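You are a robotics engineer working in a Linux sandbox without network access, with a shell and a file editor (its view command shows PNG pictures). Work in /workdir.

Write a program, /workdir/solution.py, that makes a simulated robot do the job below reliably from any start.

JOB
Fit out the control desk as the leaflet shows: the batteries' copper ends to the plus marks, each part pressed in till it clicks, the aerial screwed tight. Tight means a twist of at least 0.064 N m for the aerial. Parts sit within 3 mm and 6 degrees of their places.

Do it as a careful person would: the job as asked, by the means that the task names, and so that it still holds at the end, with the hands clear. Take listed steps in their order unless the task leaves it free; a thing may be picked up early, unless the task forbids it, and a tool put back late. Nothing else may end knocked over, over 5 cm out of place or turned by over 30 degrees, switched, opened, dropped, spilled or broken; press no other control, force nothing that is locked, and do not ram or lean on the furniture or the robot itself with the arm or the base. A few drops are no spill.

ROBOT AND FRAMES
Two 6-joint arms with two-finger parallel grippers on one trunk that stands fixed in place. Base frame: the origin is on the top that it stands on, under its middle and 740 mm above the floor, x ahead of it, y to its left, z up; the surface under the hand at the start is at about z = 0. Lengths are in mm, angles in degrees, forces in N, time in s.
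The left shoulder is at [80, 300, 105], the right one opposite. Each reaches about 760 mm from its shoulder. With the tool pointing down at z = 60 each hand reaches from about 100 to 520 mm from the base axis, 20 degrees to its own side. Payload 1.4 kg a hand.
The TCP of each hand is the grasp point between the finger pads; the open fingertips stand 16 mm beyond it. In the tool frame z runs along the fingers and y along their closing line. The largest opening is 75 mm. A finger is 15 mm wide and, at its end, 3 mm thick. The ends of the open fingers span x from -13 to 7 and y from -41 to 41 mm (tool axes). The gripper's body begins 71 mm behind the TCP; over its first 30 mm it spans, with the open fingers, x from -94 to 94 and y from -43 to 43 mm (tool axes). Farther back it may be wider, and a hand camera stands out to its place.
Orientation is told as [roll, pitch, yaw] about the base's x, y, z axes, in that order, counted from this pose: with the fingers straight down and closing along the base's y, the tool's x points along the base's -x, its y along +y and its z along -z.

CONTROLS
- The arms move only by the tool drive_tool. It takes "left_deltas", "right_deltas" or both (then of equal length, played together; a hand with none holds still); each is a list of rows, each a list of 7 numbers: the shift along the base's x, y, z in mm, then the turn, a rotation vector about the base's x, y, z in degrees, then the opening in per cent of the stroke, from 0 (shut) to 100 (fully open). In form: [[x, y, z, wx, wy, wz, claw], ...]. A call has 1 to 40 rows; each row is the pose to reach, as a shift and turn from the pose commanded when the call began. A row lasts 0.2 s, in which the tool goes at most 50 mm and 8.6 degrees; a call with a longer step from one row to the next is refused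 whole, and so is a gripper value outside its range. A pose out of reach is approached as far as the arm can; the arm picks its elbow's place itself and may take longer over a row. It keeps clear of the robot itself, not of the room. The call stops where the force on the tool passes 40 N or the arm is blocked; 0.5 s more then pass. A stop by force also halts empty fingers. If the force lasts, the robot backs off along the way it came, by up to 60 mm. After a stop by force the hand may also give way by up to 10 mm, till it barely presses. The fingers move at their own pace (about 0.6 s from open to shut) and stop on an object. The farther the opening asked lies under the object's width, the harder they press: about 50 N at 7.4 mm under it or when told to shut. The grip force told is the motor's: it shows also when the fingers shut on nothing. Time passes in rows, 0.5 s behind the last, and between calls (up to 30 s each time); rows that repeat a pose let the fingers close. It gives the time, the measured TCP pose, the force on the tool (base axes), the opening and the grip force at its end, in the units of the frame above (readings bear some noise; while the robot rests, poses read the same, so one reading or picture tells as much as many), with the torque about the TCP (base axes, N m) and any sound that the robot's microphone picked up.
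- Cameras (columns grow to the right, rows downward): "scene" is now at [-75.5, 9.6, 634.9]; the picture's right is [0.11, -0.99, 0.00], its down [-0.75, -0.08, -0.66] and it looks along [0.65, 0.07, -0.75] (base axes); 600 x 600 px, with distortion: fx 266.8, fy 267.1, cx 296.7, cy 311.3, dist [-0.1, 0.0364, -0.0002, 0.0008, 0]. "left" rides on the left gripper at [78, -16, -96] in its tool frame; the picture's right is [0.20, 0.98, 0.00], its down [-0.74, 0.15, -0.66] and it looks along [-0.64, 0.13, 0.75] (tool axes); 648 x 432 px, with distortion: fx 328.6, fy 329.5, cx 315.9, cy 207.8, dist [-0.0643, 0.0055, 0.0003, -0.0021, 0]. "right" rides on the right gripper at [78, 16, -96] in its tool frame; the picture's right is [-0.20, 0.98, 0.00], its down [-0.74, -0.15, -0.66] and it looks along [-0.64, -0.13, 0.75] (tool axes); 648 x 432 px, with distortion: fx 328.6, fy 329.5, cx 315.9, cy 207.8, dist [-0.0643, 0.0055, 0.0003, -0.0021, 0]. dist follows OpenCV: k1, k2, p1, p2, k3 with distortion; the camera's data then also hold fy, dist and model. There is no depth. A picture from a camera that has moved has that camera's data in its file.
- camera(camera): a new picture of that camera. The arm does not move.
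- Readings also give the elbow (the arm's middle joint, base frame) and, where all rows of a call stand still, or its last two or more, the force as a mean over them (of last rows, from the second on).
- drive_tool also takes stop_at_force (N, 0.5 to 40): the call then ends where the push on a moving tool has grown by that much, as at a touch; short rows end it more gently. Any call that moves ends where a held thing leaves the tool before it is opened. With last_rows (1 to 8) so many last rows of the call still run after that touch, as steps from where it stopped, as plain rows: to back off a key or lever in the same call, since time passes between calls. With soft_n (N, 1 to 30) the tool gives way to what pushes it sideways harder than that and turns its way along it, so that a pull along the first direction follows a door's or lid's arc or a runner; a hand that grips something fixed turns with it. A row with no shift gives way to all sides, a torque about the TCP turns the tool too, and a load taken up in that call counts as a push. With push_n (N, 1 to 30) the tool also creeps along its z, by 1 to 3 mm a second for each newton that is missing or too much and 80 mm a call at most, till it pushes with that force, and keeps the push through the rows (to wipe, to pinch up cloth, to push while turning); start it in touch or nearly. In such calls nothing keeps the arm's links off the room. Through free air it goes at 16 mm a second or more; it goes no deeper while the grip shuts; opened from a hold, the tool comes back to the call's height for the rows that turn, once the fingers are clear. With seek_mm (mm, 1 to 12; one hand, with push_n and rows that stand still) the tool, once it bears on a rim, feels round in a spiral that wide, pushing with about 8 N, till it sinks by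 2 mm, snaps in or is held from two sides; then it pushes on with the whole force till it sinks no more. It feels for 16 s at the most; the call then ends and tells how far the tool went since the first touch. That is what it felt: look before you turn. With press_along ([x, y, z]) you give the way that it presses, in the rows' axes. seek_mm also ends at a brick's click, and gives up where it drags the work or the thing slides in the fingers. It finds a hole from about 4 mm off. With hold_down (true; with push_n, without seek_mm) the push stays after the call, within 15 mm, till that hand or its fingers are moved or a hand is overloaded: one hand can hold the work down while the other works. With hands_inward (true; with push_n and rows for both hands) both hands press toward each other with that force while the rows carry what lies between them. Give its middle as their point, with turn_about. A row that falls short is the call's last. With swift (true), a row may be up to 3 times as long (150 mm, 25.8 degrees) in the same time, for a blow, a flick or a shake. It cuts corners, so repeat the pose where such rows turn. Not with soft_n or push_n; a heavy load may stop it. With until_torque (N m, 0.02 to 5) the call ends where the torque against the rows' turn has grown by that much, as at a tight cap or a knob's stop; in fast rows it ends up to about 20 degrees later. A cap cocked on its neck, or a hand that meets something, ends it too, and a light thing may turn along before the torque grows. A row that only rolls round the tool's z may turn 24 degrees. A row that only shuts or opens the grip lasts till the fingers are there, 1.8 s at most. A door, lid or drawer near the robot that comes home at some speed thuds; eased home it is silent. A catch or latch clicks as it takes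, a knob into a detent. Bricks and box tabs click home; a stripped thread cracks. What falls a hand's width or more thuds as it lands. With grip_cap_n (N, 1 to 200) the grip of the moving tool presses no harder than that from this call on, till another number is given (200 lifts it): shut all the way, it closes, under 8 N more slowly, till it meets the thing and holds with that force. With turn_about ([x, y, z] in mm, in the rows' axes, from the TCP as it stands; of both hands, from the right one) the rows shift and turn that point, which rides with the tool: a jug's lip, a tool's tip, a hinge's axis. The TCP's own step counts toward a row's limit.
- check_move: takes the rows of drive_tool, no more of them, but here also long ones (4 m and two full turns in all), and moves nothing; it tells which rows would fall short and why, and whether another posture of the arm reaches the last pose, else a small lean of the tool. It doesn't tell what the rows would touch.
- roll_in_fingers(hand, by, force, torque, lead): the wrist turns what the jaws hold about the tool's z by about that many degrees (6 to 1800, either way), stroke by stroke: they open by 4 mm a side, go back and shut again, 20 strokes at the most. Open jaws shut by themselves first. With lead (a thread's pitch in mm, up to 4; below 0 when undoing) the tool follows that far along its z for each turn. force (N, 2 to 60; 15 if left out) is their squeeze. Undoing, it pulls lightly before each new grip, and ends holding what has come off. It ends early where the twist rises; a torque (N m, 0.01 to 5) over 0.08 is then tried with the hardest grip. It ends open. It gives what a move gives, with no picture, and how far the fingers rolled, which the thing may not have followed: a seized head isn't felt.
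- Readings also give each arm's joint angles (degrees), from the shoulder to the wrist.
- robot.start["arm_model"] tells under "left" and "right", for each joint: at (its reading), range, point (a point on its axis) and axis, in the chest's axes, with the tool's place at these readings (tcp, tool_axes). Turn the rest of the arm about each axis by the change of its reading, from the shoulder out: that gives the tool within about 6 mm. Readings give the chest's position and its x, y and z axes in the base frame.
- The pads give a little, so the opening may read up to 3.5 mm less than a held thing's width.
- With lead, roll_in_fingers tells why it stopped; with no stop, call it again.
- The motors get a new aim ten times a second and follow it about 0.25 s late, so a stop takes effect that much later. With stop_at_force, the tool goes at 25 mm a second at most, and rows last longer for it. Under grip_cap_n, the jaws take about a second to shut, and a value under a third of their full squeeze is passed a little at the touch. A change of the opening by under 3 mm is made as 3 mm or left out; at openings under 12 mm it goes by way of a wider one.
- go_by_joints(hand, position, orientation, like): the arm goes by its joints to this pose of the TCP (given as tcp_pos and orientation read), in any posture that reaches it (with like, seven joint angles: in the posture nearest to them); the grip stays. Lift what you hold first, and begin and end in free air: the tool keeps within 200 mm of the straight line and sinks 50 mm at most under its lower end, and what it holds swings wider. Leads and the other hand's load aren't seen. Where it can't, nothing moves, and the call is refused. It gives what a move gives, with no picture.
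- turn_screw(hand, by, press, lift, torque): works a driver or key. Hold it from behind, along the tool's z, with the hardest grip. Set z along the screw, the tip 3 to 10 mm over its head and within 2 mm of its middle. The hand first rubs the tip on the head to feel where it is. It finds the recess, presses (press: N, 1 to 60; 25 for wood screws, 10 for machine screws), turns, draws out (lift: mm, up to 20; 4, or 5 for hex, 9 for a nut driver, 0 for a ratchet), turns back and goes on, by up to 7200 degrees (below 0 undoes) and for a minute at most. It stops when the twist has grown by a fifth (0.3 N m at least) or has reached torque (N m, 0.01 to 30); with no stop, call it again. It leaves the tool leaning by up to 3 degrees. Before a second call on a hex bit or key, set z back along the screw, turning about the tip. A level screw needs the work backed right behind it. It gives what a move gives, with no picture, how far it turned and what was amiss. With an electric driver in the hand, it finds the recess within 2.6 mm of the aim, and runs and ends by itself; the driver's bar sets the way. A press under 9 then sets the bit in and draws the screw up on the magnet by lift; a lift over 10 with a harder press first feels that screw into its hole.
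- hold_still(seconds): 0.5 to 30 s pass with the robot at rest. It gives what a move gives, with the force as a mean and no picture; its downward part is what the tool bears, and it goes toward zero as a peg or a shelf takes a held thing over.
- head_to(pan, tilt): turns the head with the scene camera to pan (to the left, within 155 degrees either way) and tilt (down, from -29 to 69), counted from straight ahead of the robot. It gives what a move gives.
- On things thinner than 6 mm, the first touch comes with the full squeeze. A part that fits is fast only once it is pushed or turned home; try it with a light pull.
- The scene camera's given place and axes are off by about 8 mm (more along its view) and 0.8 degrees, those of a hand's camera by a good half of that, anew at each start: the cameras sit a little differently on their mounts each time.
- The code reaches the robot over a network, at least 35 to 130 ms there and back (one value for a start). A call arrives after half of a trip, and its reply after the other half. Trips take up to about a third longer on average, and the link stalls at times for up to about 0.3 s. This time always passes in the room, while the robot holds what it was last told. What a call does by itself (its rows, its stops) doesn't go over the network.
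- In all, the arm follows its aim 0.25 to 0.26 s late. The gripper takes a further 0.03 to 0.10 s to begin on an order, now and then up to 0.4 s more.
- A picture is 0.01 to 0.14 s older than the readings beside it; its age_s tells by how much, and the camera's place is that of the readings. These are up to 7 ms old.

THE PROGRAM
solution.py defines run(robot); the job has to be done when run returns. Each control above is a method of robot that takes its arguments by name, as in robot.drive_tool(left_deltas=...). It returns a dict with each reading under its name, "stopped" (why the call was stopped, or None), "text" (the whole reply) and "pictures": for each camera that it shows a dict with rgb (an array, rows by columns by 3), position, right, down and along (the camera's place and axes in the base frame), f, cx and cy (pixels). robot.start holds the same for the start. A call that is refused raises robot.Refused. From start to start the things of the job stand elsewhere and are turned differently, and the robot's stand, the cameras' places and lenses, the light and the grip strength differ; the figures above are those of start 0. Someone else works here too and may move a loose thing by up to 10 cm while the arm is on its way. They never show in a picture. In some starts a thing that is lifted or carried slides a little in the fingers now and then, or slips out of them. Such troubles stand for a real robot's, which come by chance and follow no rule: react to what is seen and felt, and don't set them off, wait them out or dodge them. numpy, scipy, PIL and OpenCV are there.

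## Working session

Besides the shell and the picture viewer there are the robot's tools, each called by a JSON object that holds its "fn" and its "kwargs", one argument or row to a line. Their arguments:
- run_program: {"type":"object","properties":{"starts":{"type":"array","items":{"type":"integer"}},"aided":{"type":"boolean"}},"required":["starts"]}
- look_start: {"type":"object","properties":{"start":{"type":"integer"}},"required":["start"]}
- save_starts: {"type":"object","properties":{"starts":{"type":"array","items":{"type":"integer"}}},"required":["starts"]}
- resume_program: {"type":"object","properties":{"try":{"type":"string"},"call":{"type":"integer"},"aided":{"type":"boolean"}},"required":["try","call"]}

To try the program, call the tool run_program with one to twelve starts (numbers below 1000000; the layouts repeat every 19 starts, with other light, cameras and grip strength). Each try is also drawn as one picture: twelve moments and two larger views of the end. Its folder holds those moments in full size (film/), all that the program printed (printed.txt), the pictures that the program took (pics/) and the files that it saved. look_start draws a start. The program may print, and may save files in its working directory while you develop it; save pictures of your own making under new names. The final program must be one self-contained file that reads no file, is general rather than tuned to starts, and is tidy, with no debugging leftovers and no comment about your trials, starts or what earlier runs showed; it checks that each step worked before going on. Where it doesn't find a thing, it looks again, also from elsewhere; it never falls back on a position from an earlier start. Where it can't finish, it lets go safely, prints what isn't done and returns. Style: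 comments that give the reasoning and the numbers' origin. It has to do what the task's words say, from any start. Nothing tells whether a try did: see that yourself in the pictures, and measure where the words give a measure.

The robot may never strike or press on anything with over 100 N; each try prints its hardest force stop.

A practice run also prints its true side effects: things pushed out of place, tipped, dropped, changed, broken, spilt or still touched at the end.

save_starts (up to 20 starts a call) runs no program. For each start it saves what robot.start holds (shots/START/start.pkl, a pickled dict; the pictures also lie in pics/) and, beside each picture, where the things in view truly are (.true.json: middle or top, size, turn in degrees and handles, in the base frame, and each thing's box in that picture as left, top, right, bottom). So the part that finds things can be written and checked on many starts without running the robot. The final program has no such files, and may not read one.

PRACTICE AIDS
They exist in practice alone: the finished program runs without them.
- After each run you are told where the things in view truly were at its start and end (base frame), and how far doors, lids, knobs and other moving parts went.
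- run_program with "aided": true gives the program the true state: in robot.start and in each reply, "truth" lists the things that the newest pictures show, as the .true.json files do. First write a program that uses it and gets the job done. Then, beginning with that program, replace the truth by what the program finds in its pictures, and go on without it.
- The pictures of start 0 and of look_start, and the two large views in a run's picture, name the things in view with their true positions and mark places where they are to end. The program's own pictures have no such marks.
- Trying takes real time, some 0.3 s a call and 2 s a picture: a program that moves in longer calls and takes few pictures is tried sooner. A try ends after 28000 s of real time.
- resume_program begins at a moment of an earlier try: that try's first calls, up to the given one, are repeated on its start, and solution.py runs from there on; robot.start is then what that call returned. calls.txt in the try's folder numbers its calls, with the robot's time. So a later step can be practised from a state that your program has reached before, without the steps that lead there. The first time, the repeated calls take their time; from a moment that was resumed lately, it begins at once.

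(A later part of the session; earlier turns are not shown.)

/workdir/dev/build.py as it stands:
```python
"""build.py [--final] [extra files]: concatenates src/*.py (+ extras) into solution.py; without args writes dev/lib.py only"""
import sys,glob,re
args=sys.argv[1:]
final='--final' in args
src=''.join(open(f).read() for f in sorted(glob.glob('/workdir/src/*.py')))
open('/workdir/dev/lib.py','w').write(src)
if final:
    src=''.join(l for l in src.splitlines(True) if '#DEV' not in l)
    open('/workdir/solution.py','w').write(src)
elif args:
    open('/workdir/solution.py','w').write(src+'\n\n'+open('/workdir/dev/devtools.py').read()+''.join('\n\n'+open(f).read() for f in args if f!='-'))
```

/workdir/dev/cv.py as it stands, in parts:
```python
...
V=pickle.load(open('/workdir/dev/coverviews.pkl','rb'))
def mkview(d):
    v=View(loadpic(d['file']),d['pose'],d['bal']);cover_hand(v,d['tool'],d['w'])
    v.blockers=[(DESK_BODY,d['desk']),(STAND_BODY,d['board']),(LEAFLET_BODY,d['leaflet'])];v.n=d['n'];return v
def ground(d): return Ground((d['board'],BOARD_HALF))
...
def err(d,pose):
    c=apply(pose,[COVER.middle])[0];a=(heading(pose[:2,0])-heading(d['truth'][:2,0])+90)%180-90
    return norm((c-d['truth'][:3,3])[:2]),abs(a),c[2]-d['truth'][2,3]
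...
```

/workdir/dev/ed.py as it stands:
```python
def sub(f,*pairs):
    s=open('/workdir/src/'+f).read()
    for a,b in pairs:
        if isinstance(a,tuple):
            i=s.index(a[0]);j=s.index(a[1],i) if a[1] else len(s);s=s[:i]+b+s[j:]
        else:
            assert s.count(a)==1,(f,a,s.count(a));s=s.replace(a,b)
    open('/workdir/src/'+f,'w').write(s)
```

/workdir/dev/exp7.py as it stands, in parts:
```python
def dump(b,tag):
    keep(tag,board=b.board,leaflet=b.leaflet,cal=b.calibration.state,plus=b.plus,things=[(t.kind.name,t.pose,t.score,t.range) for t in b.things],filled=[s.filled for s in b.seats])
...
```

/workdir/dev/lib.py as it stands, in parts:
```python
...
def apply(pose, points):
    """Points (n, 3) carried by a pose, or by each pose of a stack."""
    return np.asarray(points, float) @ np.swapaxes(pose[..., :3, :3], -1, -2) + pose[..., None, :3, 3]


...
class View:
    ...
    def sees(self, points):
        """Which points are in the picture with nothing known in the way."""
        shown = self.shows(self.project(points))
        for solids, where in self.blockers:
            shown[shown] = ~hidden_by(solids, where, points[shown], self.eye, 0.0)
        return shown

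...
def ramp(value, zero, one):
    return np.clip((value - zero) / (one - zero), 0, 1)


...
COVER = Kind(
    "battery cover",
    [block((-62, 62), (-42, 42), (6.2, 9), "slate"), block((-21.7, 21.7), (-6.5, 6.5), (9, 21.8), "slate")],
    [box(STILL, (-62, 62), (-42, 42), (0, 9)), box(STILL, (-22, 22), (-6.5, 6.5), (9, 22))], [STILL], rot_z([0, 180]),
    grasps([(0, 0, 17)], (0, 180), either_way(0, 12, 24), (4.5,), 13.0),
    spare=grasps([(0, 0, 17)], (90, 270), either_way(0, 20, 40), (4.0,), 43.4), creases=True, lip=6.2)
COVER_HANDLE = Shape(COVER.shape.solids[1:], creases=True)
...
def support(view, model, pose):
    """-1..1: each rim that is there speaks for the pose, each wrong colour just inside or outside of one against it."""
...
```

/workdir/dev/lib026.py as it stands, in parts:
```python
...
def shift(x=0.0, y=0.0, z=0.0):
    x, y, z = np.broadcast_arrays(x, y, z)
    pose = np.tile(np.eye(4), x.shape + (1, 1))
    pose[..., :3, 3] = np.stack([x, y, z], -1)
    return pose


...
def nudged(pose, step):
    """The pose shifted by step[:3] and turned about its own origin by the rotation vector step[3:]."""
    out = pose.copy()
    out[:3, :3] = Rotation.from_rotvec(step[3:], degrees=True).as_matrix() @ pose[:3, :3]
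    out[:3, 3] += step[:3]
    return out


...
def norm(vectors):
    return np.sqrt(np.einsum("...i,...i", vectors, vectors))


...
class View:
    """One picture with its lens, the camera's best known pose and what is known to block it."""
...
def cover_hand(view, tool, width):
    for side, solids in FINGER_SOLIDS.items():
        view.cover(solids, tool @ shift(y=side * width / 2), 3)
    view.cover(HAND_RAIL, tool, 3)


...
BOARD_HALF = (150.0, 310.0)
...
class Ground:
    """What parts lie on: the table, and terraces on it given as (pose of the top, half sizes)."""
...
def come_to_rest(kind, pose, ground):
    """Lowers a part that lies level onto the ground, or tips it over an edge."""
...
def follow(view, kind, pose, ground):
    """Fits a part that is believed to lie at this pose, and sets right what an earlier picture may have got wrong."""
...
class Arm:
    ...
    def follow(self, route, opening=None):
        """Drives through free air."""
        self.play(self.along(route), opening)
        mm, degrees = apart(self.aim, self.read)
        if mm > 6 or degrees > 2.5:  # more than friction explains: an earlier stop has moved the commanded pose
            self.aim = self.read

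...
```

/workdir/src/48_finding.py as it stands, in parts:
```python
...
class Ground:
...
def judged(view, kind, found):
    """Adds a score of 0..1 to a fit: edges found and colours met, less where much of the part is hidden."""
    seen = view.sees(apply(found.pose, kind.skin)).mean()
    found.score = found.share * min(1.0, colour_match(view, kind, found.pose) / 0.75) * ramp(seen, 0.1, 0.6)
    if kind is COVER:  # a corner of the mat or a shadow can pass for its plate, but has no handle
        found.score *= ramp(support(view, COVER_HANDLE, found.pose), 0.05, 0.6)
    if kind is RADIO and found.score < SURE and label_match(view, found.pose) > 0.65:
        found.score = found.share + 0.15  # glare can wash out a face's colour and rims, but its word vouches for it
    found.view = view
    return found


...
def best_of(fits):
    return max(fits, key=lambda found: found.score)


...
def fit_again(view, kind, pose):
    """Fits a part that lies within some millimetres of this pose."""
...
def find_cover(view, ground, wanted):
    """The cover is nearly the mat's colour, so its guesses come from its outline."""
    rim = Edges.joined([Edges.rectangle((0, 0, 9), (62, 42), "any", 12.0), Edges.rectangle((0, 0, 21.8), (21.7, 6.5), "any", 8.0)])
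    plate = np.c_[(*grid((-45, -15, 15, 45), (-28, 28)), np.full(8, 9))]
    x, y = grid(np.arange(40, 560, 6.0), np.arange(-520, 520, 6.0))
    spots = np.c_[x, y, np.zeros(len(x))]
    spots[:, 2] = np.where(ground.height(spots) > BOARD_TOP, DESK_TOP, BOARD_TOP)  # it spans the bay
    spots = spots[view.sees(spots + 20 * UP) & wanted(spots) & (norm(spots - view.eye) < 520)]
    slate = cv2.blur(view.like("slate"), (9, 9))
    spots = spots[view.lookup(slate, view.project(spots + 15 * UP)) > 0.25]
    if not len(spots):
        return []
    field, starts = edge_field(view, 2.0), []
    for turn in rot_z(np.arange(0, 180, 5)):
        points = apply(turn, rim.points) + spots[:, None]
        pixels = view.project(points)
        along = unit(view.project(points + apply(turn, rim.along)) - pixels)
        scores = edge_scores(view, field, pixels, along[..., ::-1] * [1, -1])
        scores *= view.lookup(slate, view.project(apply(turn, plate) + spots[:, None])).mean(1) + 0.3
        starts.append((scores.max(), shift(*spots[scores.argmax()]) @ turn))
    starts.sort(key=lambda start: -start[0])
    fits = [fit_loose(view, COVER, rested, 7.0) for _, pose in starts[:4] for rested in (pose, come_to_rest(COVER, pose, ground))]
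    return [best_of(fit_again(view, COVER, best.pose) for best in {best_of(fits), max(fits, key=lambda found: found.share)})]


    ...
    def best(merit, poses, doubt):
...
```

```bash
cd /workdir; cat src/70_surveying.py src/75_handling.py src/80_job.py
```

```text
# ---------------------------------------------------------------------------
# Getting about and looking round
# ---------------------------------------------------------------------------


class Surveyor:
    """Moves the arms through free air, calibrates them on the desk and finds the loose parts."""

    def __init__(self, robot):
        self.robot = robot
        self.bench = self.first_look()
        self.arms = [Arm(robot, hand, self.bench.calibration) for hand in SIDE]

    def first_look(self):
        picture = self.robot.start["pictures"]["scene"]
        for pan, tilt in ((0, 50), (-20, 45), (20, 45)):
            try:
                return Bench(picture)
            except Setback:
                self.robot.head_to(pan=pan, tilt=tilt)
                picture = self.robot.camera(camera="scene")["pictures"]["scene"]
        return Bench(picture)

    def other(self, arm):
        return self.arms[arm is self.arms[0]]

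    def route(self, arm, q, opening=0.0):
        idle = self.other(arm)
        return find_route(arm, q, self.bench.obstacles(arm.load) + arm_boxes(idle.hand, idle.q), opening)

    def park(self, arm):
        if abs(arm.q - PARKED[arm.hand]).max() > 5:
            arm.follow(self.route(arm, PARKED[arm.hand]))

    def travel(self, arm, q, opening=None):
        """One arm works at a time; the other waits high up on its own side."""
        self.park(self.other(arm))
        self.carry(arm, self.route(arm, q, opening or 0.0), opening)

    def carry(self, arm, route, opening=None):
        start = arm.tool
        arm.follow(route, opening)
        self.feel_load(arm, start)

    def feel_load(self, arm, since=None):
        """Fingers that have shut have lost their part, here or on the way from the pose since."""
        if arm.load is not None and arm.width < 2:
            thing, arm.load, self.bench.spilled = arm.load, None, True
            self.bench.lose(thing, [pose[:3, 3] for pose in poses_between(arm.tool if since is None else since, arm.tool, 60.0, 360.0)])
            raise Setback(f"the {thing.kind.name} has slipped out of the fingers")

    def clear_postures(self, arm, tools, margin):
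        """The joint angles of those tool poses that are in easy reach and have this much room."""
        q = self.bench.calibration.joints(arm.hand, tools)
        q = q[joint_room(q) > 5]
        idle = other_hand(arm.hand)
        boxes = self.bench.obstacles() + arm_boxes(idle, PARKED[idle])
        return q[room_at(arm, q, hand_spheres(arm.hand, OPEN), boxes) > margin] if len(q) else q

    def calibrate(self, arm):
        """Three pictures of the desk from different sides give the arm's joint offsets and the camera's mount."""
        bench, calibration = self.bench, self.bench.calibration
        yaw, tilt = grid(np.arange(-180, 180, 15.0), (0, -15, -25))
        postures = self.clear_postures(arm, shift(*bench.desk[:3, 3]) @ rot_z(yaw) @ rot_y(tilt) @ TOOL_DOWN @ shift(z=-105), 12)
        sights = unit((forward(arm.hand, postures) @ arm.mount)[:, :3, 3] - bench.desk[:3, 3])
        pictures, tried, views, mounted = [self.robot.start["pictures"][arm.hand]], [], [], 0.0
        while len(views) < 3:
            if len(tried) >= min(8, len(postures)):
                raise Setback(f"the {arm.hand} hand's camera doesn't find the desk")
            effort = abs(postures - arm.q).sum(1) / 3000
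            tried.append(np.argmin(effort + (sights @ sights[tried].T).max(1) if tried else effort))
            self.travel(arm, postures[tried[-1]])
            pictures.append(arm.look().picture)
            if not views:
                arm.mount, mounted = find_mount(arm.hand, pictures)
            view = arm.view(pictures[-1])
            # The scene camera's picture is too coarse to be sure which way round the desk stands.
            starts = [(bench.desk, 15, 2.5)] if views else [(bench.desk @ rot_z(flip), 39, 7.5) for flip in (0, 180)]
            seen = max((search_desk(bench.outline, view, *start) for start in starts), key=lambda found: found.count)
            log("  desk", gap(bench.desk, seen.pose), seen.share, seen.count, "mount", mounted)  #DEV
            if seen.share > 0.7 and seen.count > 100 and mounted > 0.6:
                if apart(bench.desk, seen.pose)[1] > 90:
                    calibration.move_desk(bench.desk @ rot_z(180))
                before = bench.desk
                calibration.learn(arm.hand, arm.q, seen)
                bench.move_all(bench.desk @ inverse(before))
                views.append((view, inverse(seen.pose) @ view.pose))
        arm.balance = desk_balance(views[0][0], views[0][0].pose @ inverse(views[0][1]))
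        for view, from_desk in views:
            view = arm.view(view.picture, bench.desk @ from_desk @ inverse(arm.mount))
            bench.read_marks(view, bench.desk)
            bench.absorb(view)

    def plan_lookouts(self, arm, spots):
        """Postures from which the hand's camera looks down on the bench, and which spots each one shows well."""
        x, y, yaw, pitch = grid(np.arange(60, 480, 70.0), SIDE[arm.hand] * np.arange(-60, 510, 70.0),
                                np.arange(-180, 180, 45.0), (0.0, 22.0))
        tools = shift(x, y, 160) @ rot_z(yaw) @ rot_y(pitch) @ TOOL_DOWN
        postures = self.clear_postures(arm, tools, 20)
        view = View(self.robot.start["pictures"][arm.hand], arm.mount)
        cover_hand(view, STILL, OPEN)
        view.blocked = cv2.dilate(view.blocked, np.ones((31, 31), np.uint8))  # room for the rest of a part
        view.blocked[:25] = view.blocked[-25:] = view.blocked[:, :25] = view.blocked[:, -25:] = 1
        view.blockers, shown = self.bench.blockers() + ARM_FEET, []
        for view.pose in self.bench.calibration.tool(arm.hand, postures) @ arm.mount:
            shown.append(view.sees(spots) * ramp(norm(spots - view.eye), 430, 320))
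        return postures, np.array(shown)

    def survey(self, kinds, limit):
        """Looks round, with at most limit pictures, until all parts of these kinds are found.
        A doubtful one gets two more looks from close by."""
        bench, lookouts, looks = self.bench, None, {}
        spots = apply(bench.board, SPOTS)
        spots[:, 2] = bench.ground().height(spots) + 5
        for _ in range(limit):
            weights = np.max([bench.interest[kind] * (bench.wanting(kind, bench.demand) > 0) for kind in kinds], 0)
            doubtful = [thing for thing in bench.things if thing.score < SURE and thing.kind in kinds and looks.get(thing, 0) < 2]
            urgent = 10 * weights.max() or 1.0
            for thing in doubtful:
                weights[norm(spots - thing.place) < 40] += urgent
            if not weights.any():
                break
            lookouts = lookouts or [self.plan_lookouts(arm, spots) for arm in self.arms]
            choices = []
            for arm, (postures, shown) in zip(self.arms, lookouts):
                effort = 200 + abs(postures - arm.q).max(1) + 150 * (abs(self.other(arm).q - PARKED[other_hand(arm.hand)]).max() > 5)
                worth = shown @ weights / effort
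                choices.append((worth.max(), worth.argmax(), arm, postures, shown))
            _, best, arm, postures, shown = max(choices, key=lambda choice: choice[0])
            seen = shown[best].copy()
            for thing in doubtful:
                looks[thing] = looks.get(thing, 0) + seen[norm(spots - thing.place).argmin()]
            # The next look should come from somewhere else.
            shown *= np.minimum(abs(postures - postures[best]).max(1) / 80, 1)[:, None]
            self.travel(arm, postures[best], OPEN)
            for kind in bench.absorb(arm.look()):
                bench.interest[kind] *= 1 - 0.85 * seen

    def find_desk_again(self):
        """Looks from above, with both arms out of the way."""
        for arm in self.arms:
            self.park(arm)
        picture = self.robot.camera(camera="scene")["pictures"]["scene"]
        desk, score = desk_from_above(View(picture, None, neutralising(picture["rgb"])), self.bench.board)
        log("scene again", desk, score)  #DEV
        self.bench.desk_in_doubt = False
        poses = [desk_pose(*desk) @ rot_z(flip) for flip in (0, 180)]
        pose = min(poses, key=lambda pose: apart(pose, self.bench.desk)[1])
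        mm, degrees = apart(pose, self.bench.desk)
        if score > 0.3 and (mm > 20 or degrees > 5):  # less may be the scene camera's own error
            self.bench.calibration.move_desk(pose)


# ---------------------------------------------------------------------------
# Taking a part and setting it down
# ---------------------------------------------------------------------------

LEEWAY = 2.7  # mm and degrees by which a plan's margins may shrink while it is carried out


class Handler(Surveyor):
    @contextmanager
    def trying(self, arm, tool):
        """What goes wrong at this tool pose counts against it in later plans."""
        try:
            yield
        except Setback as setback:
            self.bench.failures.append((arm.hand, tool, np.inf if isinstance(setback, OutOfReach) else 25.0))
            raise

    def reach(self, arm, tools, opening=None):
        """Goes through free air to the first of these poses, if the others can be reached from there."""
        q = self.bench.calibration.joints(arm.hand, tools)
        if joint_room(q).min() < 0:
            raise OutOfReach("a pose is out of reach")
        self.park(self.other(arm))
        if opening is not None and abs(opening - arm.width) > 5:
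            # The robot judges a move by the fingers' present opening, so near its body that is set beforehand.
            if own_clearance(arm.hand, q, arm.spheres(opening)).min() < 15:
                self.travel(arm, PARKED[arm.hand], opening)
        route = self.route(arm, q[0], opening or 0.0)
        if not arm.can_pass(route, tools[1:]):
            raise OutOfReach("the robot won't bring its arm that way")
        self.carry(arm, route, opening)

    def hover(self, plan):
        """Looks at the thing from just short of the grasp, and gives the grasp as it then is."""
        bench, arm, thing, tool = self.bench, plan.arm, plan.thing, plan.tool
        kind = thing.kind
        for _ in range(3):
            self.reach(arm, way_in(tool, plan.back)[[3, 0, 4]], plan.width + 2 * SLACK)
            view = arm.look()
            bench.absorb(view)
            keep("hover", view=view, kind=kind.name, pose=thing.pose, width=arm.width, tool=arm.tool)  #DEV
            if thing not in bench.things or thing.view is not view:
                bench.distrust([thing])
                raise Setback(f"the {kind.name} isn't as it was last seen")
            tools = thing.pose @ kind.twins @ inverse(plan.in_hand)
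            changes = np.array([apart(tool, each) for each in tools])
            costs = tool_costs(bench, arm, thing, tools, plan.in_hand, plan.width, LEEWAY) + 0.1 * changes[:, 1]
            log("   hover", kind.name, thing.place, "moved", changes[costs.argmin()], "cost", costs.min(), "score", thing.score, "rise", thing.rise)  #DEV
            if costs.min() > plan.cost + 40:
                raise Setback(f"there is no room to take the {kind.name} that way")
            tool = tools[costs.argmin()]
            if (changes[costs.argmin()] < (15, 20)).all():
                break
        return tool

    def close_in(self, arm, tool, back):
        """Goes from a hover to the grasp."""
        arm.straight(tool @ shift(*back))
        arm.straight(tool @ shift(*0.55 * back))
        with suppress(OutOfReach):  # falling short by a millimetre or two does no harm
            arm.ease(tool, 3)
        if apart(arm.tool, tool)[0] > 4.5:
            log("   short", gap(arm.tool, tool), self.bench.board[:3, 3], self.bench.leaflet[:3, 3], heading(self.bench.leaflet[:2, 0]))  #DEV
            arm.straight(tool @ shift(*back))
            raise Setback("the fingers don't get to their place")

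    def take_hold(self, plan, tool):
        arm = plan.arm
        self.close_in(arm, tool, plan.back)
        arm.grip(0)
        if abs(arm.width - plan.width + 1.5) > 4:  # the pads give by up to 3.5 mm
            self.leave(arm, max(arm.width, plan.width), plan.back)
            raise Setback(f"the fingers missed the {plan.thing.kind.name}")
        # The pads centre the part and square it, so only a miss along them or about their closing line lasts.
        miss = gap(plan.in_hand, inverse(arm.tool) @ tool @ plan.in_hand)
        arm.load, arm.in_hand = plan.thing, nudged(plan.in_hand, miss * [1, 0, 1, 0, 1, 0])
        arm.earlier, arm.taken_at = [], arm.tool

    def take(self, plan):
        arm, thing = plan.arm, plan.thing
        with self.trying(arm, plan.tool):
            tool = self.hover(plan)
            self.bench.doubt(thing)  # till it is seen in the fingers
            self.take_hold(plan, shift(z=thing.rise) @ tool)
            if not arm.rise(LIFT):
                self.feel_load(arm)
                self.let_go(arm)
                raise Setback(f"the {thing.kind.name} sticks fast")
            self.check_load(arm, arm.look())

    def check_load(self, arm, view, blockers=()):
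        """Finds how the part lies in the fingers, as it may have slid or swung."""
        self.feel_load(arm)
        kind, in_tool = arm.load.kind, copy.copy(view)
        in_tool.pose, in_tool.blockers = arm.mount, [(solids, inverse(arm.tool) @ pose) for solids, pose in blockers]
        in_hand, score, moved = find_in_hand(in_tool, kind, arm.in_hand, arm.earlier)
        log("   load", gap(arm.in_hand, in_hand), "support", score, "w", arm.width, "moved" * moved)  #DEV
        keep("load", view=view, kind=kind.name, pose=arm.tool @ in_hand, width=arm.width, tool=arm.tool)  #DEV
        if score < 0.05:
            raise Setback(f"the {kind.name} isn't seen in the fingers")
        arm.in_hand, arm.load.pose = in_hand, arm.tool @ in_hand
        arm.earlier = [in_tool] if moved else [*arm.earlier, in_tool]

    def withdraw(self, arm):
        """Takes a low hand straight up out of whatever it was doing."""
        with suppress(Setback):
            if arm.tool[2, 3] - self.bench.ground().height(arm.tool[:3, 3]) < DESK_HEIGHT + 40:
                arm.rise(LIFT)

    def leave(self, arm, width, back):
        """Opens just enough for a part of this width, and backs off."""
        tool = arm.tool
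        arm.play([arm.read])  # a command beyond what the hand touches would make it leap once it is free
        arm.grip(width + 2 * SLACK)
        arm.straight(tool @ shift(*back), 9.0)

    def let_go(self, arm):
        thing, arm.load = arm.load, None
        thing.pose = arm.tool @ arm.in_hand
        self.leave(arm, arm.width + 1.5, back_off(thing.kind, arm.in_hand))

    def has_room(self, arm, pose):
        """Whether the hand can bring the part, as it lies in the fingers, to this pose."""
        return tool_costs(self.bench, arm, arm.load, (pose @ inverse(arm.in_hand))[None], arm.in_hand, arm.width, LEEWAY)[0] < np.inf

    def best_pose(self, arm, poses, leeway, swings=(0,)):
        """Of these poses and their twins, the one to which the hand can best bring the part; None if there is none.

        swings: by how much the part may come to lean there, about the fingers' closing line.
        """
        poses = (poses[:, None] @ arm.load.kind.twins).reshape(-1, 4, 4)
        for swing in swings if len(poses) else ():
            tools = poses @ inverse(slide(0, 0, swing) @ arm.in_hand)
            costs = tool_costs(self.bench, arm, arm.load, tools, arm.in_hand, arm.width, leeway)
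            if costs.min() < np.inf:
                return tools[costs.argmin()] @ arm.in_hand
        return None

    def set_down(self, arm, planned=None):
        """Puts the held part on the ground: as planned if that can be done, else where there is room, or back where it lay."""
        thing = arm.load
        # Even the standing aerial rights itself from twice such a lean.
        pose = None if planned is None else self.best_pose(arm, planned[None], LEEWAY / 2, either_way(0, 3.5, 7))
        as_planned = planned is None or pose is not None
        # A part that has swung in the fingers may have to be put down as it hangs, and settle by itself.
        hanging = TOOL_DOWN @ arm.in_hand
        hanging[:3, 3] -= apply(hanging, [thing.kind.middle])[0]
        hanging[2, 3] += 6 - apply(hanging, thing.kind.shape.corners)[:, 2].min()
        for rest in [*thing.kind.steady, hanging]:
            if pose is None:
                pose = self.best_pose(arm, free_placements(self.bench, thing, rest, 6), LEEWAY / 2, either_way(0, 7))
        if pose is None:
            pose = arm.taken_at @ arm.in_hand
        tool = pose @ inverse(arm.in_hand)
        with self.trying(arm, tool):
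            self.reach(arm, shift(z=[LIFT, 0]) @ tool)
            with suppress(Setback):  # a part that can't be made out in the fingers has to be put down all the more
                self.check_load(arm, arm.look())
            self.feel_load(arm)
            if self.has_room(arm, pose):
                tool = pose @ inverse(arm.in_hand)
            arm.straight(shift(z=8 + max(self.bench.ground().lift(thing.kind, tool @ arm.in_hand), 0)) @ tool, 8.0)
            arm.lower(24)
            log("   down", gap(pose, arm.tool @ arm.in_hand), "as planned" * as_planned)  #DEV
            self.let_go(arm)
        thing.pose, thing.range = settled(thing.kind, thing.pose, self.bench.ground()), np.inf
        self.bench.absorb(arm.look())
        if not as_planned:
            raise Setback(f"the {thing.kind.name} couldn't be set down as planned")


# ---------------------------------------------------------------------------
# The job
# ---------------------------------------------------------------------------

ATTEMPTS = 16  # as many moves as one seat may take


class Job(Screwer):
    def prepare(self):
        """Calibrates both arms and looks round. Tells whether that worked."""
        waiting = list(self.arms)
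        for _ in range(3):
            try:
                while waiting:
                    self.calibrate(waiting[0])
                    del waiting[0]
                self.survey(KINDS, 14)
                self.bench.surveyed = True
                log("SURVEY", self.bench.plus, [int(self.bench.wanting(kind)) for kind in KINDS], self.bench.board[:2, 3], heading(self.bench.board[:2, 0]))  #DEV
                return True
            except (Setback, self.robot.Refused) as setback:
                print(f"Looking round: {setback}")
                with suppress(Setback, self.robot.Refused):
                    self.find_desk_again()
        return False

    def step(self, seat):
        """One move toward filling the seat, from whatever the state of things is."""
        bench = self.bench
        if bench.desk_in_doubt:
            self.find_desk_again()
        for arm in self.arms:
            self.feel_load(arm)
            if arm.load is not None:
                self.set_down(arm)
        if seat.filled:
            return self.tighten(seat) if seat.kind is AERIAL else self.press_again(seat)
        self.survey([seat.kind], 5)
        plan = best_plan(bench, self.arms, seat)
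        if plan is None:
            keep("noplan", seat=bench.seats.index(seat), things=[(t.kind.name, t.pose, t.score, t.range) for t in bench.things], board=bench.board, leaflet=bench.leaflet, cal=bench.calibration.__dict__, leeway=bench.leeway, failures=bench.failures, mishaps=bench.mishaps)  #DEV
            log("NOPLAN", [(t.place, t.pose[2, :3], round(t.score, 2)) for t in bench.loose(seat.kind)], bench.board[:3, 3], bench.leaflet[:3, 3], heading(bench.leaflet[:2, 0]))  #DEV
            bench.failures.clear()
            if bench.loose(seat.kind):
                bench.leeway = min(bench.leeway + 1.5, 4.5)
            bench.distrust(bench.loose(seat.kind))
            raise Setback(f"no {seat.kind.name} is found that can be taken")
        log("PLAN", seat.kind.name, plan.thing.place, plan.arm.hand, plan.hold, plan.cost, plan.stopover is not None)  #DEV
        try:
            self.take(plan)
            if plan.stopover is None:
                self.fit_in(plan.arm, seat, self.put_on if seat.kind is AERIAL else self.press_in)
            else:
                self.set_down(plan.arm, plan.stopover)
        except Setback as setback:
            bench.mishaps[plan.hold] += 3 if isinstance(setback, OutOfReach) else 12
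            raise

    def fill(self, seat):
        """Goes on till the seat's part is home, or till the attempts are used up."""
        self.bench.leeway = self.bench.demand = attempts = 0.0
        self.bench.mishaps = np.zeros(len(seat.kind.holds))
        while not seat.home and attempts < ATTEMPTS:
            attempts += 1
            try:
                self.step(seat)
            except (Setback, self.robot.Refused) as setback:
                log("SETBACK", setback)  #DEV
                print(f"{seat.kind.name}: {setback}")
                attempts -= 0.75 * isinstance(setback, OutOfReach)  # nothing has been moved for such a try
                for arm in self.arms:
                    self.withdraw(arm)
        return seat.home

    def clear_away(self):
        for arm in self.arms:
            with suppress(Setback, self.robot.Refused):
                if arm.load is not None:
                    self.set_down(arm)
            with suppress(Setback, self.robot.Refused):
                self.park(arm)


def run(robot):
    robot = Spy(robot)  #DEV
    try:
        job = Job(robot)
    except Setback as setback:
        return print(f"Nothing is fitted: {setback}.")
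    if job.prepare():
        for seat in job.bench.seats:  # in the leaflet's order, so none is skipped
            if not job.fill(seat):
                break
    job.clear_away()
    missing = [seat.kind.name for seat in job.bench.seats if not seat.home]
    print("Not fitted: " + ", ".join(missing) if missing else "The desk is fitted out.")
    print("t", robot.t, "cpu %.0f" % _time.process_time(), "pics", robot.pics)  #DEV
```

```bash
cd /workdir/dev; cat cv.py; echo ------; cat t96.py; echo ------; cat t97.py; ls -t *.py | head -12; cat t98.py 2>/dev/null
```

```text
from data import *
V=pickle.load(open('/workdir/dev/coverviews.pkl','rb'))
def mkview(d):
    v=View(loadpic(d['file']),d['pose'],d['bal']);cover_hand(v,d['tool'],d['w'])
    v.blockers=[(DESK_BODY,d['desk']),(STAND_BODY,d['board']),(LEAFLET_BODY,d['leaflet'])];v.n=d['n'];return v
def ground(d): return Ground((d['board'],BOARD_HALF))
def wanted(d,v): return lambda pts:(abs(apply(inverse(d['board']),pts)[:,:2]-ZONE.mean(0))<np.ptp(ZONE,axis=0)/2).all(1)&v.sees(pts)
def err(d,pose):
    c=apply(pose,[COVER.middle])[0];a=(heading(pose[:2,0])-heading(d['truth'][:2,0])+90)%180-90
    return norm((c-d['truth'][:3,3])[:2]),abs(a),c[2]-d['truth'][2,3]
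def feats(v,pose):
    pts,px,nm,col=v.edges_of(COVER.shape,pose)
    if len(px)==0: return 0,0,0,0
    f,c=v.nearest_edges(px,nm,col,2);e=c*ramp(abs(f),1.4,.6);loc=apply(inverse(pose),pts);h=(abs(loc[:,:2])<(30,15)).all(1)
    return e[~h].sum()/max((~h).sum(),1),e[h].sum()/max(h.sum(),1),(~h).sum(),h.sum()
------
from cv import *
import multiprocessing as mp,time
def one(i):
    d=V[i];v=mkview(d);t=time.process_time();F=find_cover(v,ground(d),wanted(d,v));t=time.process_time()-t
    shown=v.sees(apply(d['truth']@shift(*-COVER.middle),COVER.skin)).mean();dist=norm(d['truth'][:3,3]-v.eye)
    if not F: return dict(i=i,score=0,shown=shown,dist=dist,t=t)
    f=F[0];return dict(i=i,score=f.score,share=f.share,pose=f.pose,err=err(d,f.pose),feats=feats(v,f.pose),cm=colour_match(v,COVER,f.pose),shown=shown,dist=dist,t=t)
if __name__=='__main__':
    with mp.Pool(2) as P_: R=P_.map(one,range(len(V)),8)
    pickle.dump(R,open(sys.argv[1],'wb'))
------
from cv import *
R=pickle.load(open(sys.argv[1],'rb'))
print('mean t',np.mean([r['t'] for r in R]))
def cls(r):
    if r['score']==0: return 'none'
    e=r['err'];return 'good' if e[0]<9 and e[1]<5 else 'near' if e[0]<45 else 'false'
for r in R: r['c']=cls(r)
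for c in ('good','near','false'):
    S=np.array([r['score'] for r in R if r['c']==c]);print(c,len(S),np.histogram(S,[0,.2,.3,.42,.5,.55,.6,.65,.7,.8,1.1])[0])
vis=[r for r in R if r['shown']>.6 and r['dist']<400];print('visible',len(vis),{c:sum(r['c']==c and r['score']>.42 for r in vis) for c in ('good','near','false')})
if len(sys.argv)>2:
  for c in ('false','near','good'):
    print(c)
    for r in sorted([r for r in R if r['c']==c and r['score']>.42],key=lambda r:-r['score'] if c!='good' else r['feats'][1])[:28]:
        d=V[r['i']];print(r['i'],d['run'],d['n'],d['tag'],'%.2f'%r['score'],'cm %.2f'%r['cm'],np.round(r['feats'],2).tolist(),np.array(r['err']),'%.2f %.0f'%(r['shown'],r['dist']))
dev_031.py
lib.py
t97.py
t96.py
cv.py
t95.py
lib026.py
data.py
t94.py
t93.py
t92.py
final_candidate_026.py
```

```bash
cd /workdir; cat src/60_bench.py; ls runs | tail -30
```

```text
# ---------------------------------------------------------------------------
# What is known of the bench, kept up to date from every picture
# ---------------------------------------------------------------------------


class Thing:
    """A loose part. Its pose rests on the ground as that is known; in its last picture,
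    which the arm's sag had placed a little wrongly, it seemed higher by rise."""

    def __init__(self, kind):
        self.kind, self.pose, self.rise = kind, STILL, 0.0
        self.score, self.view, self.range = 0.0, None, np.inf

    @property
    def place(self):
        return apply(self.pose, [self.kind.middle])[0]

    def update(self, found, ground):
        self.rise = -np.clip(ground.lift(self.kind, found.pose), -6, 6)
        self.pose, self.score, self.view = shift(z=-self.rise) @ found.pose, max(self.score, found.score), found.view
        self.range = norm(self.place - found.view.eye)


class Bench:
    def __init__(self, picture):
        view = View(picture, None, neutralising(picture["rgb"]))
        board, board_score = board_from_above(view)
        desk, desk_score = desk_from_above(view, board.pose)
        log("scene", desk, board_score, desk_score)  #DEV
        if min(board_score, desk_score) < 0.4:
            raise Setback("the board and the desk aren't in view")
        self.board, self.leaflet = level(board.pose, BOARD_TOP), level(leaflet_from_above(view, board.pose).pose, 0.0)
        self.calibration = Calibration(desk)
        self.seats, self.things = all_seats(), []
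        self.outline = DeskOutline(self.seats)
        self.plus = np.zeros(len(CRADLES))
        self.surveyed = self.desk_in_doubt = False
        self.spilled = False  # a part has been lost, so the desk's top has to be searched as well
        beyond = (abs(SPOTS[:, :2]) - BOARD_HALF).max(1)
        self.interest = {kind: np.select([beyond < 20, beyond < 130], [1.0, 0.4], 0.15) for kind in KINDS}  # in a look at each spot
        self.demand = 0.0  # the score that ends the search for a part; it rises as fits turn out false
        self.failures = []  # (hand, tool pose, extra cost) of grasps and fits that went wrong
        self.mishaps = 0.0  # for each hold on the kind of part in hand, an extra cost for what has gone wrong with it
        self.leeway = 0.0  # by how much all margins have been cut, for a part that can't be taken otherwise

    @property
    def desk(self):
        return self.calibration.desk

    def move_all(self, change):
        """The calibration has shifted the frame in which everything was placed."""
        self.board, self.leaflet = level(change @ self.board, BOARD_TOP), level(change @ self.leaflet, 0.0)
        for thing in self.things:
            thing.pose = change @ thing.pose

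    def fitted(self, without=None):
        return [(seat.kind, self.desk @ seat.local) for seat in self.seats if seat.filled and seat is not without]

    def parts(self, without=None):
        """(kind, pose) of the loose and the fitted parts. without: a Thing or a Seat."""
        return [(thing.kind, thing.pose) for thing in self.things if thing is not without] + self.fitted(without)

    def ground(self):
        bay = self.desk @ shift(*BAY, COVER_TOP if self.outline.bay_covered else BAY_FLOOR)
        return Ground((self.board, BOARD_HALF), *[(self.desk, DESK_HALF), (bay, BAY_HALF)] * self.spilled)

    def floor(self):
        return [TABLE, *placed(self.board, [BOARD_SLAB, *PEGS])]

    def clutter(self, without=None):
        """All that stands on the ground, but for the desk."""
        boxes = [*CAMERA_POLE, *BASE_PLATES, *placed(self.board, [STAND_BLOCK, *BESIDE_BOARD]), *placed(self.leaflet, [LEAFLET_SHEET])]
        boxes += [each for kind, pose in self.parts(without) for each in placed(pose, kind.bulk)]
        return boxes if self.surveyed else [*boxes, UNSEEN]

    def obstacles(self, without=None):
        return [TABLE, *placed(self.board, [BOARD_SLAB]), *placed(self.desk, DESK_BULK), *self.clutter(without)]

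    def blockers(self):
        return [(DESK_BODY, self.desk), (STAND_BODY, self.board), (LEAFLET_BODY, self.leaflet)]

    def in_zone(self, points):
        """Which points lie where loose parts can be: on or round the board, and not in a fitted part."""
        inside = (abs(apply(inverse(self.board), points)[:, :2] - ZONE.mean(0)) < np.ptp(ZONE, axis=0) / 2).all(1)
        for kind, pose in self.fitted():
            inside &= norm(points - apply(pose, [kind.middle])) > 11
        return inside

    def loose(self, kind):
        return [thing for thing in self.things if thing.kind is kind]

    def wanting(self, kind, score=0.0):
        """How many parts of this kind are neither fitted nor known this well."""
        return (sum(seat.kind is kind and not seat.filled for seat in self.seats)
                - sum(thing.score >= score for thing in self.loose(kind)))

    def doubt(self, thing):
        thing.score = min(thing.score, FOUND)

    def distrust(self, things):
        """These were of no use, so they may be false ones, and the true ones have to be looked for."""
        self.demand = min(max(self.demand, 0.5) + 0.1, 0.9)
        for thing in things:
            self.doubt(thing)

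    def miss(self, kind, places):
        """A part has been lost near these places. The ground has to be seen anew, and first round them."""
        near = norm(apply(self.board, SPOTS)[:, None, :2] - np.array(places)[:, :2]).min(1) < 115
        self.interest[kind] = np.maximum(self.interest[kind], 0.2 + 10 * near)

    def lose(self, thing, places):
        self.things.remove(thing)
        self.miss(thing.kind, places)

    def mark(self, seat, filled):
        seat.filled, seat.home, seat.presses = filled, False, 0

    def empty(self, seat):
        """The seat's part has to be looked for anew."""
        self.mark(seat, False)
        self.spilled = True
        self.miss(seat.kind, [(self.desk @ seat.local)[:3, 3]])

    def read_marks(self, view, desk):
        self.plus += plus_evidence(view, desk)
        for seat, evidence in zip(self.seats, self.plus):
            seat.local = shift(*seat.local[:3, 3]) @ rot_z(0 if evidence > 0 else 180)

    def absorb(self, view):
        """Follows the known things in a hand's picture, and looks for the missing ones. Gives the kinds that it looked for."""
        self.follow_fixtures(view)
        for thing in list(self.things):
            self.follow_thing(view, thing)
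        sought = []
        for kind in KINDS:
            if self.wanting(kind, max(SURE, self.demand)) > 0:
                sought.append(kind)
                for found in find_loose(view, kind, self.ground(), lambda points: self.in_zone(points) & view.sees(points)):
                    if found.score > FOUND:
                        self.add(kind, found)
        return sought

    def follow_fixtures(self, view):
        slight = [3, 3, 1, 0.1, 0.1, 0.5]
        view.blockers = self.blockers()
        board = fit(MAT_OUTLINE, self.board, [view], slight, (10, 6, 3, 2))
        view.blockers = view.blockers[:1]
        leaflet = fit(LEAFLET_OUTLINE, self.leaflet, [view], slight, (10, 6, 3, 2))
        if board.share > 0.5 and board.count > 20:
            self.board = level(board.pose, BOARD_TOP)
        if leaflet.share > 0.5 and leaflet.count > 20:
            self.leaflet = level(leaflet.pose, 0.0)
        view.blockers = self.blockers()

    def follow_thing(self, view, thing):
        kind, skin = thing.kind, apply(thing.pose, thing.kind.skin)
        distance, shown = norm(thing.place - view.eye), view.sees(skin)
        if distance > 330 or shown.mean() < 0.4:
            return
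        found = follow(view, kind, thing.pose, self.ground())
        if found.score > FOUND:
            if distance < max(220, thing.range):
                found.score = min(found.score, thing.score)  # following a fit doesn't settle which way round it is
                thing.update(found, self.ground())
            return
        for other, pose in self.parts(thing):
            shown &= ~hidden_by(other.shape.solids, pose, skin, view.eye, 3.0)
        if shown.mean() > 0.6 and distance < 260:
            log("    doubt", kind.name, thing.place, found.score, colour_match(view, kind, thing.pose))  #DEV
            self.doubt(thing)
            if colour_match(view, kind, thing.pose) < 0.2:
                self.lose(thing, [thing.place])

    def add(self, kind, found):
        place, patch = apply(found.pose, [kind.middle, middle_of(kind.mark)])
        # Two parts can't be in one place or share a patch of colour; a joystick's cap looks a little like a battery's end.
        rivals = [thing for thing in self.things if norm(thing.place - place) < (22 if thing.kind is kind else 16)
                  or norm(apply(thing.pose, [middle_of(thing.kind.mark)])[0] - patch) < 12]
        if any(thing.score >= found.score for thing in rivals) or not self.in_zone(place[None])[0]:
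            return
        log("    found", kind.name, place, "up", found.pose[2, :3], round(found.score, 2), [t.kind.name for t in rivals])  #DEV
        new = next((thing for thing in rivals if thing.kind is kind), Thing(kind))
        new.update(found, self.ground())
        self.things = [thing for thing in self.things if thing not in rivals] + [new]
        if self.wanting(kind) < 0:  # there are no spare parts, so the weakest is a false or a stale one
            self.things.remove(min(self.loose(kind), key=lambda thing: thing.score))
025_start111
025_start112
025_start113
025_start114
025_start115
025_start116
025_start117
025_start118
025_start119
025_start120
026_start121
026_start122
026_start123
026_start124
026_start125
026_start126
026_start127
026_start128
026_start129
026_start130
026_start131
026_start132
027_start124
028_start124
029_start124
030_start124
031_start123
031_start127
031_start129
031_start131
```

```bash
cd /workdir/dev; python3 build.py; cat > t98.py <<'E'
from cv import *
import multiprocessing as mp
def one(r):
    d=V[r['i']];v=mkview(d);e=r['err']
    return ('good' if e[0]<9 and e[1]<5 else 'near' if e[0]<45 else 'false', r['share']*min(1,r['cm']/.75)*ramp(v.sees(apply(r['pose'],COVER.skin)).mean(),.1,.6), support(v,COVER_HANDLE,r['pose']), r['dist'], r['i'], d['tag'])
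R=[r for f in ('cov_old.pkl','cov_new.pkl') for r in pickle.load(open(f,'rb')) if r['score']>0.25]
with mp.Pool(2) as P_: S=P_.map(one,R,16)
pickle.dump(S,open('/tmp/hs.pkl','wb'))
for c in ('good','near','false'):
    for lo,hi in ((0,200),(200,330),(330,2000)):
        h=np.array([s[2] for s in S if s[0]==c and s[1]>.42 and lo<=s[3]<hi])
        print(c,lo,hi,len(h),np.histogram(h,[-1,.05,.15,.25,.35,.45,.55,.65,.8,1.1])[0])
for full in (.4,.45,.5,.6):
  for zero in (0.05,.15,.2):
    print(zero,full,{c:[int(sum(s[1]*ramp(s[2],zero,full)>t for s in S if s[0]==c)) for t in (.42,.6,.75)] for c in ('good','near','false')})
E
time python3 t98.py
```

```text
good 0 200 130 [ 0  0  0  0  1  7 48 64 10]
good 200 330 168 [  0   0   0   0   1   4  23 103  37]
good 330 2000 209 [  0   0   0   0   2  12  19 114  62]
near 0 200 6 [0 0 2 0 1 1 1 1 0]
near 200 330 44 [ 0  2 17  8  5  1  3  5  3]
near 330 2000 52 [ 0  1  0  2  2  3  6 27 11]
false 0 200 0 [0 0 0 0 0 0 0 0 0]
false 200 330 34 [ 1 11 11  0  6  4  1  0  0]
false 330 2000 124 [ 4  8 11 27 36 19 14  5  0]
0.05 0.4 {'good': [507, 486, 337], 'near': [71, 55, 21], 'false': [80, 4, 0]}
0.15 0.4 {'good': [506, 486, 337], 'near': [70, 55, 21], 'false': [79, 4, 0]}
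0.2 0.4 {'good': [506, 486, 337], 'near': [69, 55, 21], 'false': [78, 4, 0]}
0.05 0.45 {'good': [506, 486, 337], 'near': [68, 54, 21], 'false': [69, 3, 0]}
0.15 0.45 {'good': [506, 485, 336], 'near': [67, 54, 21], 'false': [63, 3, 0]}
0.2 0.45 {'good': [506, 485, 336], 'near': [66, 54, 21], 'false': [59, 3, 0]}
0.05 0.5 {'good': [506, 484, 333], 'near': [65, 54, 21], 'false': [55, 2, 0]}
0.15 0.5 {'good': [506, 484, 332], 'near': [62, 54, 21], 'false': [46, 1, 0]}
0.2 0.5 {'good': [506, 484, 332], 'near': [61, 54, 21], 'false': [45, 1, 0]}
0.05 0.6 {'good': [503, 471, 325], 'near': [60, 53, 21], 'false': [31, 0, 0]}
0.15 0.6 {'good': [502, 470, 321], 'near': [59, 53, 20], 'false': [26, 0, 0]}
0.2 0.6 {'good': [501, 470, 321], 'near': [58, 53, 20], 'false': [25, 0, 0]}
real	0m28.120s
user	0m46.415s
sys	0m7.102s
```

```bash
cd /workdir/dev; cat > /tmp/e.py <<'E'
from ed import sub
sub('48_finding.py',
("ramp(support(view, COVER_HANDLE, found.pose), 0.05, 0.6)","ramp(support(view, COVER_HANDLE, found.pose), 0.2, 0.5)"),
("""    return [best_of(fit_again(view, COVER, best.pose) for best in {best_of(fits), max(fits, key=lambda found: found.share)})]""",
"""    # One that is off lengthwise scores low for its handle, so the one with the most edges is followed up as well.
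    leads = dict.fromkeys([best_of(fits), max(fits, key=lambda found: found.share)])
    return [best_of(fit_again(view, COVER, lead.pose) for lead in leads)]"""))
E
PYTHONPATH=.:$PYTHONPATH python3 /tmp/e.py; python3 build.py; cat data.py | head -40; python3 - <<'E'
import pickle,collections
V=pickle.load(open('/workdir/dev/coverviews.pkl','rb'))
print(collections.Counter(d['tag'] for d in V), V[0].keys(), sorted(set(d['run'][:3] for d in V)))
E
cat t95.py
```

```text
import sys,pickle,glob,json,os
sys.path.insert(0,'/workdir/dev')
from lib import *
np.set_printoptions(precision=1,suppress=True,linewidth=220)
def picfiles(run): return [f for f in sorted(glob.glob(f'/workdir/runs/{run}/pics/*.png'),key=lambda f:int(os.path.basename(f).split('_')[0])) if not os.path.basename(f).startswith('000')]
def loadpic(f):
    j=json.load(open(f[:-4]+'.json'));j['rgb']=cv2.imread(f)[...,::-1].copy()
    if 'f' not in j: print(list(j))
    return j
def records(run,tags=None):
    F=picfiles(run);out=[]
    with open(f'/workdir/runs/{run}/keep.pkl','rb') as fh:
        while True:
            try: tag,k=pickle.load(fh)
            except EOFError: break
            if tags and tag not in tags: continue
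            for a,b in list(k.items()):
                if isinstance(b,dict) and 'cam' in b and b['n']:
                    k[a]=View(loadpic(F[b['n']-1]),b['pose'],b['balance']);k[a].file=F[b['n']-1];k[a].n=b['n']
            out.append((tag,k))
    return out
def crop(view,point,half=60,scale=4,overlay=None,label=None):
    c=view.project(np.array([point],float))[0];x0,y0=np.round(c-half).astype(int)
    M=np.array([[scale,0,-x0*scale+(scale-1)/2],[0,scale,-y0*scale+(scale-1)/2]],float)
    im=cv2.warpAffine(view.picture['rgb'][...,::-1],M,(int(2*half*scale),)*2,flags=cv2.INTER_CUBIC)
    for px,col in overlay or []:
        for p in px@M[:,:2].T+M[:,2]: cv2.circle(im,tuple(int(round(v*4)) for v in p),4,col,-1,cv2.LINE_AA,2)
    im=im[::-1,::-1].copy()
    if label: cv2.putText(im,label,(3,14),0,0.45,(0,255,255),1,cv2.LINE_AA)
    return im
def sheet(ims,cols,out='/workdir/v/a.png'):
    ims=list(ims)
    while len(ims)%cols: ims.append(ims[0]*0)
    cv2.imwrite(out,np.vstack([np.hstack(ims[i:i+cols]) for i in range(0,len(ims),cols)]))
K={k.name:k for k in KINDS}
def board_of(s):
    from layouts import layout
    L={t['name']:t for t in layout(s%19)};return shift(*L['radio board']['centre'][:2],9)@rot_z(L['radio board']['yaw']+90)
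def prepared(run):
    s=int(run.split('start')[1]);R=records(run);B=board_of(s)
Counter({None: 950, 'cal': 312, 'hover': 58}) dict_keys(['run', 'n', 'file', 'tag', 'tool', 'pose', 'bal', 'w', 'board', 'leaflet', 'desk', 'truth']) ['021', '023', '024', '025', '031']
"""replays calibration offline; saves placed views for all pictures up to the cover's take"""
from data import *
from layouts import layout
import re,multiprocessing as mp
def one(run):
    s=int(run.split('start')[1]);D=f'/workdir/runs/{run}'
    F=picfiles(run);lines=open(D+'/dev.txt').read().split('\n')
    width={'left':75.,'right':75.};W={};tags={};last=None;stop=None;plan=None
    for l in lines:
        m=re.match(r'  #\d+ drive (.) .* t [\d.]+ \[.*\] \[.*\] \[.*\] ([\d.]+)',l)
        if m: width['left' if m[1]=='l' else 'right']=float(m[2])
        m=re.match(r'  #\d+ pic (\d+) (\w+)',l)
        if m: last=int(m[1]);W[last]=(m[2],width.get(m[2]))
        if l.startswith('PLAN'): plan=l.split('[')[0][5:].strip()
        if l.startswith('  desk'): tags[last]='cal'
        if l.startswith('   hover battery cover'): tags[last]='hover'
        if l.startswith('   load') :
            tags[last]='load'
            if plan=='battery cover': break
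    bench=Bench(loadpic(D+'/pics/000_scene.png'));cal=bench.calibration;mount={};bal={}
    def q_of(p,h): return solve(h,View(p).told@inverse(nominal_mount(h)))
    for h in SIDE:
        ns=[n for n in W if tags.get(n)=='cal' and W[n][0]==h];ps=[loadpic(F[n-1]) for n in ns]
        mount[h],_=find_mount(h,[loadpic(D+f'/pics/000_{h}.png'),ps[0]]);first=True
        for p in ps:
            q=q_of(p,h);v=View(p,cal.tool(h,q)@mount[h]);cover_hand(v,cal.tool(h,q),75)
            starts=[(bench.desk,15,2.5)] if not first else [(bench.desk@rot_z(f),39,7.5) for f in (0,180)]
            seen=max((search_desk(bench.outline,v,*st) for st in starts),key=lambda f:f.count)
            if seen.share>.7 and seen.count>100:
                if apart(bench.desk,seen.pose)[1]>90: cal.move_desk(bench.desk@rot_z(180))
                b=bench.desk;cal.learn(h,q,seen);bench.move_all(bench.desk@inverse(b))
                if first: bal[h]=desk_balance(v,seen.pose)
                first=False
    L={t['name']:t for t in layout(s%19)};td=L['control desk'];tc=L['battery cover']
    ch=bench.desk@inverse(desk_pose(*td['centre'][:2],td['yaw']))
    out=[]
    for n,(h,w) in W.items():
        if h=='scene' or tags.get(n)=='load': continue
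        p=loadpic(F[n-1]);tool=cal.tool(h,q_of(p,h));v=View(p,tool@mount[h],bal[h]);cover_hand(v,tool,w);bench.follow_fixtures(v)
        out.append(dict(run=run,n=n,file=F[n-1],tag=tags.get(n),tool=tool,pose=v.pose,bal=bal[h],w=w,board=bench.board,leaflet=bench.leaflet,desk=bench.desk,truth=ch@shift(*tc['centre'])@rot_z(tc['yaw'])))
    return out
def safe(run):
    try: return one(run)
    except Exception as e: print(run,repr(e));return []
if __name__=='__main__':
    runs=[os.path.basename(os.path.dirname(f)) for f in sorted(glob.glob('/workdir/runs/0[23][0-9]_*/dev.txt')) if os.path.basename(os.path.dirname(f))>'021']
    with mp.Pool(2) as P_: R=P_.map(safe,runs,1)
    pickle.dump(sum(R,[]),open('coverviews.pkl','wb'));print(len(runs),len(sum(R,[])))
```

```bash
cd /workdir/dev; cat > t99.py <<'E'
"""follow() on views where the cover is near: from perturbed true poses, old against new"""
from cv import *
import lib026,lib,multiprocessing as mp,time
def one(i):
    d=V[i];v=mkview(d);t0=d['truth']@shift(*-COVER.middle);t0=come_to_rest(COVER,t0,ground(d))
    if norm(d['truth'][:3,3]-v.eye)>330 or v.sees(apply(t0,COVER.skin)).mean()<.4: return []
    rng=np.random.default_rng(i);out=[]
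    for size in (3,10):
        p=nudged(t0,rng.normal(size=6)*[size,size,0,0,0,size/3]);row=[i,d['tag'],size]
        for L in (lib026,lib):
            vv=L.View(v.picture,d['pose'],d['bal']);L.cover_hand(vv,d['tool'],d['w']);vv.blockers=v.blockers
            t=time.process_time();f=L.follow(vv,L.COVER,p,L.Ground((d['board'],BOARD_HALF)));row+=[(f.score,err(d,f.pose),time.process_time()-t)]
        out.append(row)
    return out
if __name__=='__main__':
    with mp.Pool(2) as P_: R=sum(P_.map(one,range(len(V)),8),[])
    pickle.dump(R,open('/tmp/fo.pkl','wb'))
    for tag in ('hover','other'):
      for size in (3,10):
        for k in (3,4):
            S=[r[k] for r in R if (r[1]=='hover')==(tag=='hover') and r[2]==size]
            print(tag,size,'old' if k==3 else 'new',len(S),'good',sum(s>.42 and e[0]<9 and e[1]<5 for s,e,_ in S),'wrong',sum(s>.42 and not(e[0]<9 and e[1]<5) for s,e,_ in S),'low',sum(s<=.42 for s,e,_ in S),'t %.2f'%np.mean([t for *_,t in S]))
    for r in R:
        s,e,_=r[4]
        if r[1]=='hover' and not(s>.42 and e[0]<9 and e[1]<5): print(r[0],V[r[0]]['run'],V[r[0]]['n'],r[2],'old %.2f'%r[3][0],np.array(r[3][1]),'new %.2f'%s,np.array(e))
E
time python3 t99.py
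```

```text
hover 3 old 57 good 51 wrong 4 low 2 t 0.31
hover 3 new 57 good 56 wrong 1 low 0 t 0.70
hover 10 old 57 good 29 wrong 3 low 25 t 0.20
hover 10 new 57 good 57 wrong 0 low 0 t 0.74
other 3 old 139 good 122 wrong 12 low 5 t 0.26
other 3 new 139 good 122 wrong 8 low 9 t 0.77
other 10 old 139 good 70 wrong 7 low 62 t 0.19
other 10 new 139 good 120 wrong 6 low 13 t 0.82
1098 025_start116 49 3 old 0.80 [ 9.   0.9 -1.6] new 0.80 [ 9.   0.9 -1.6]
real	3m43.839s
user	7m6.618s
sys	0m4.478s
```

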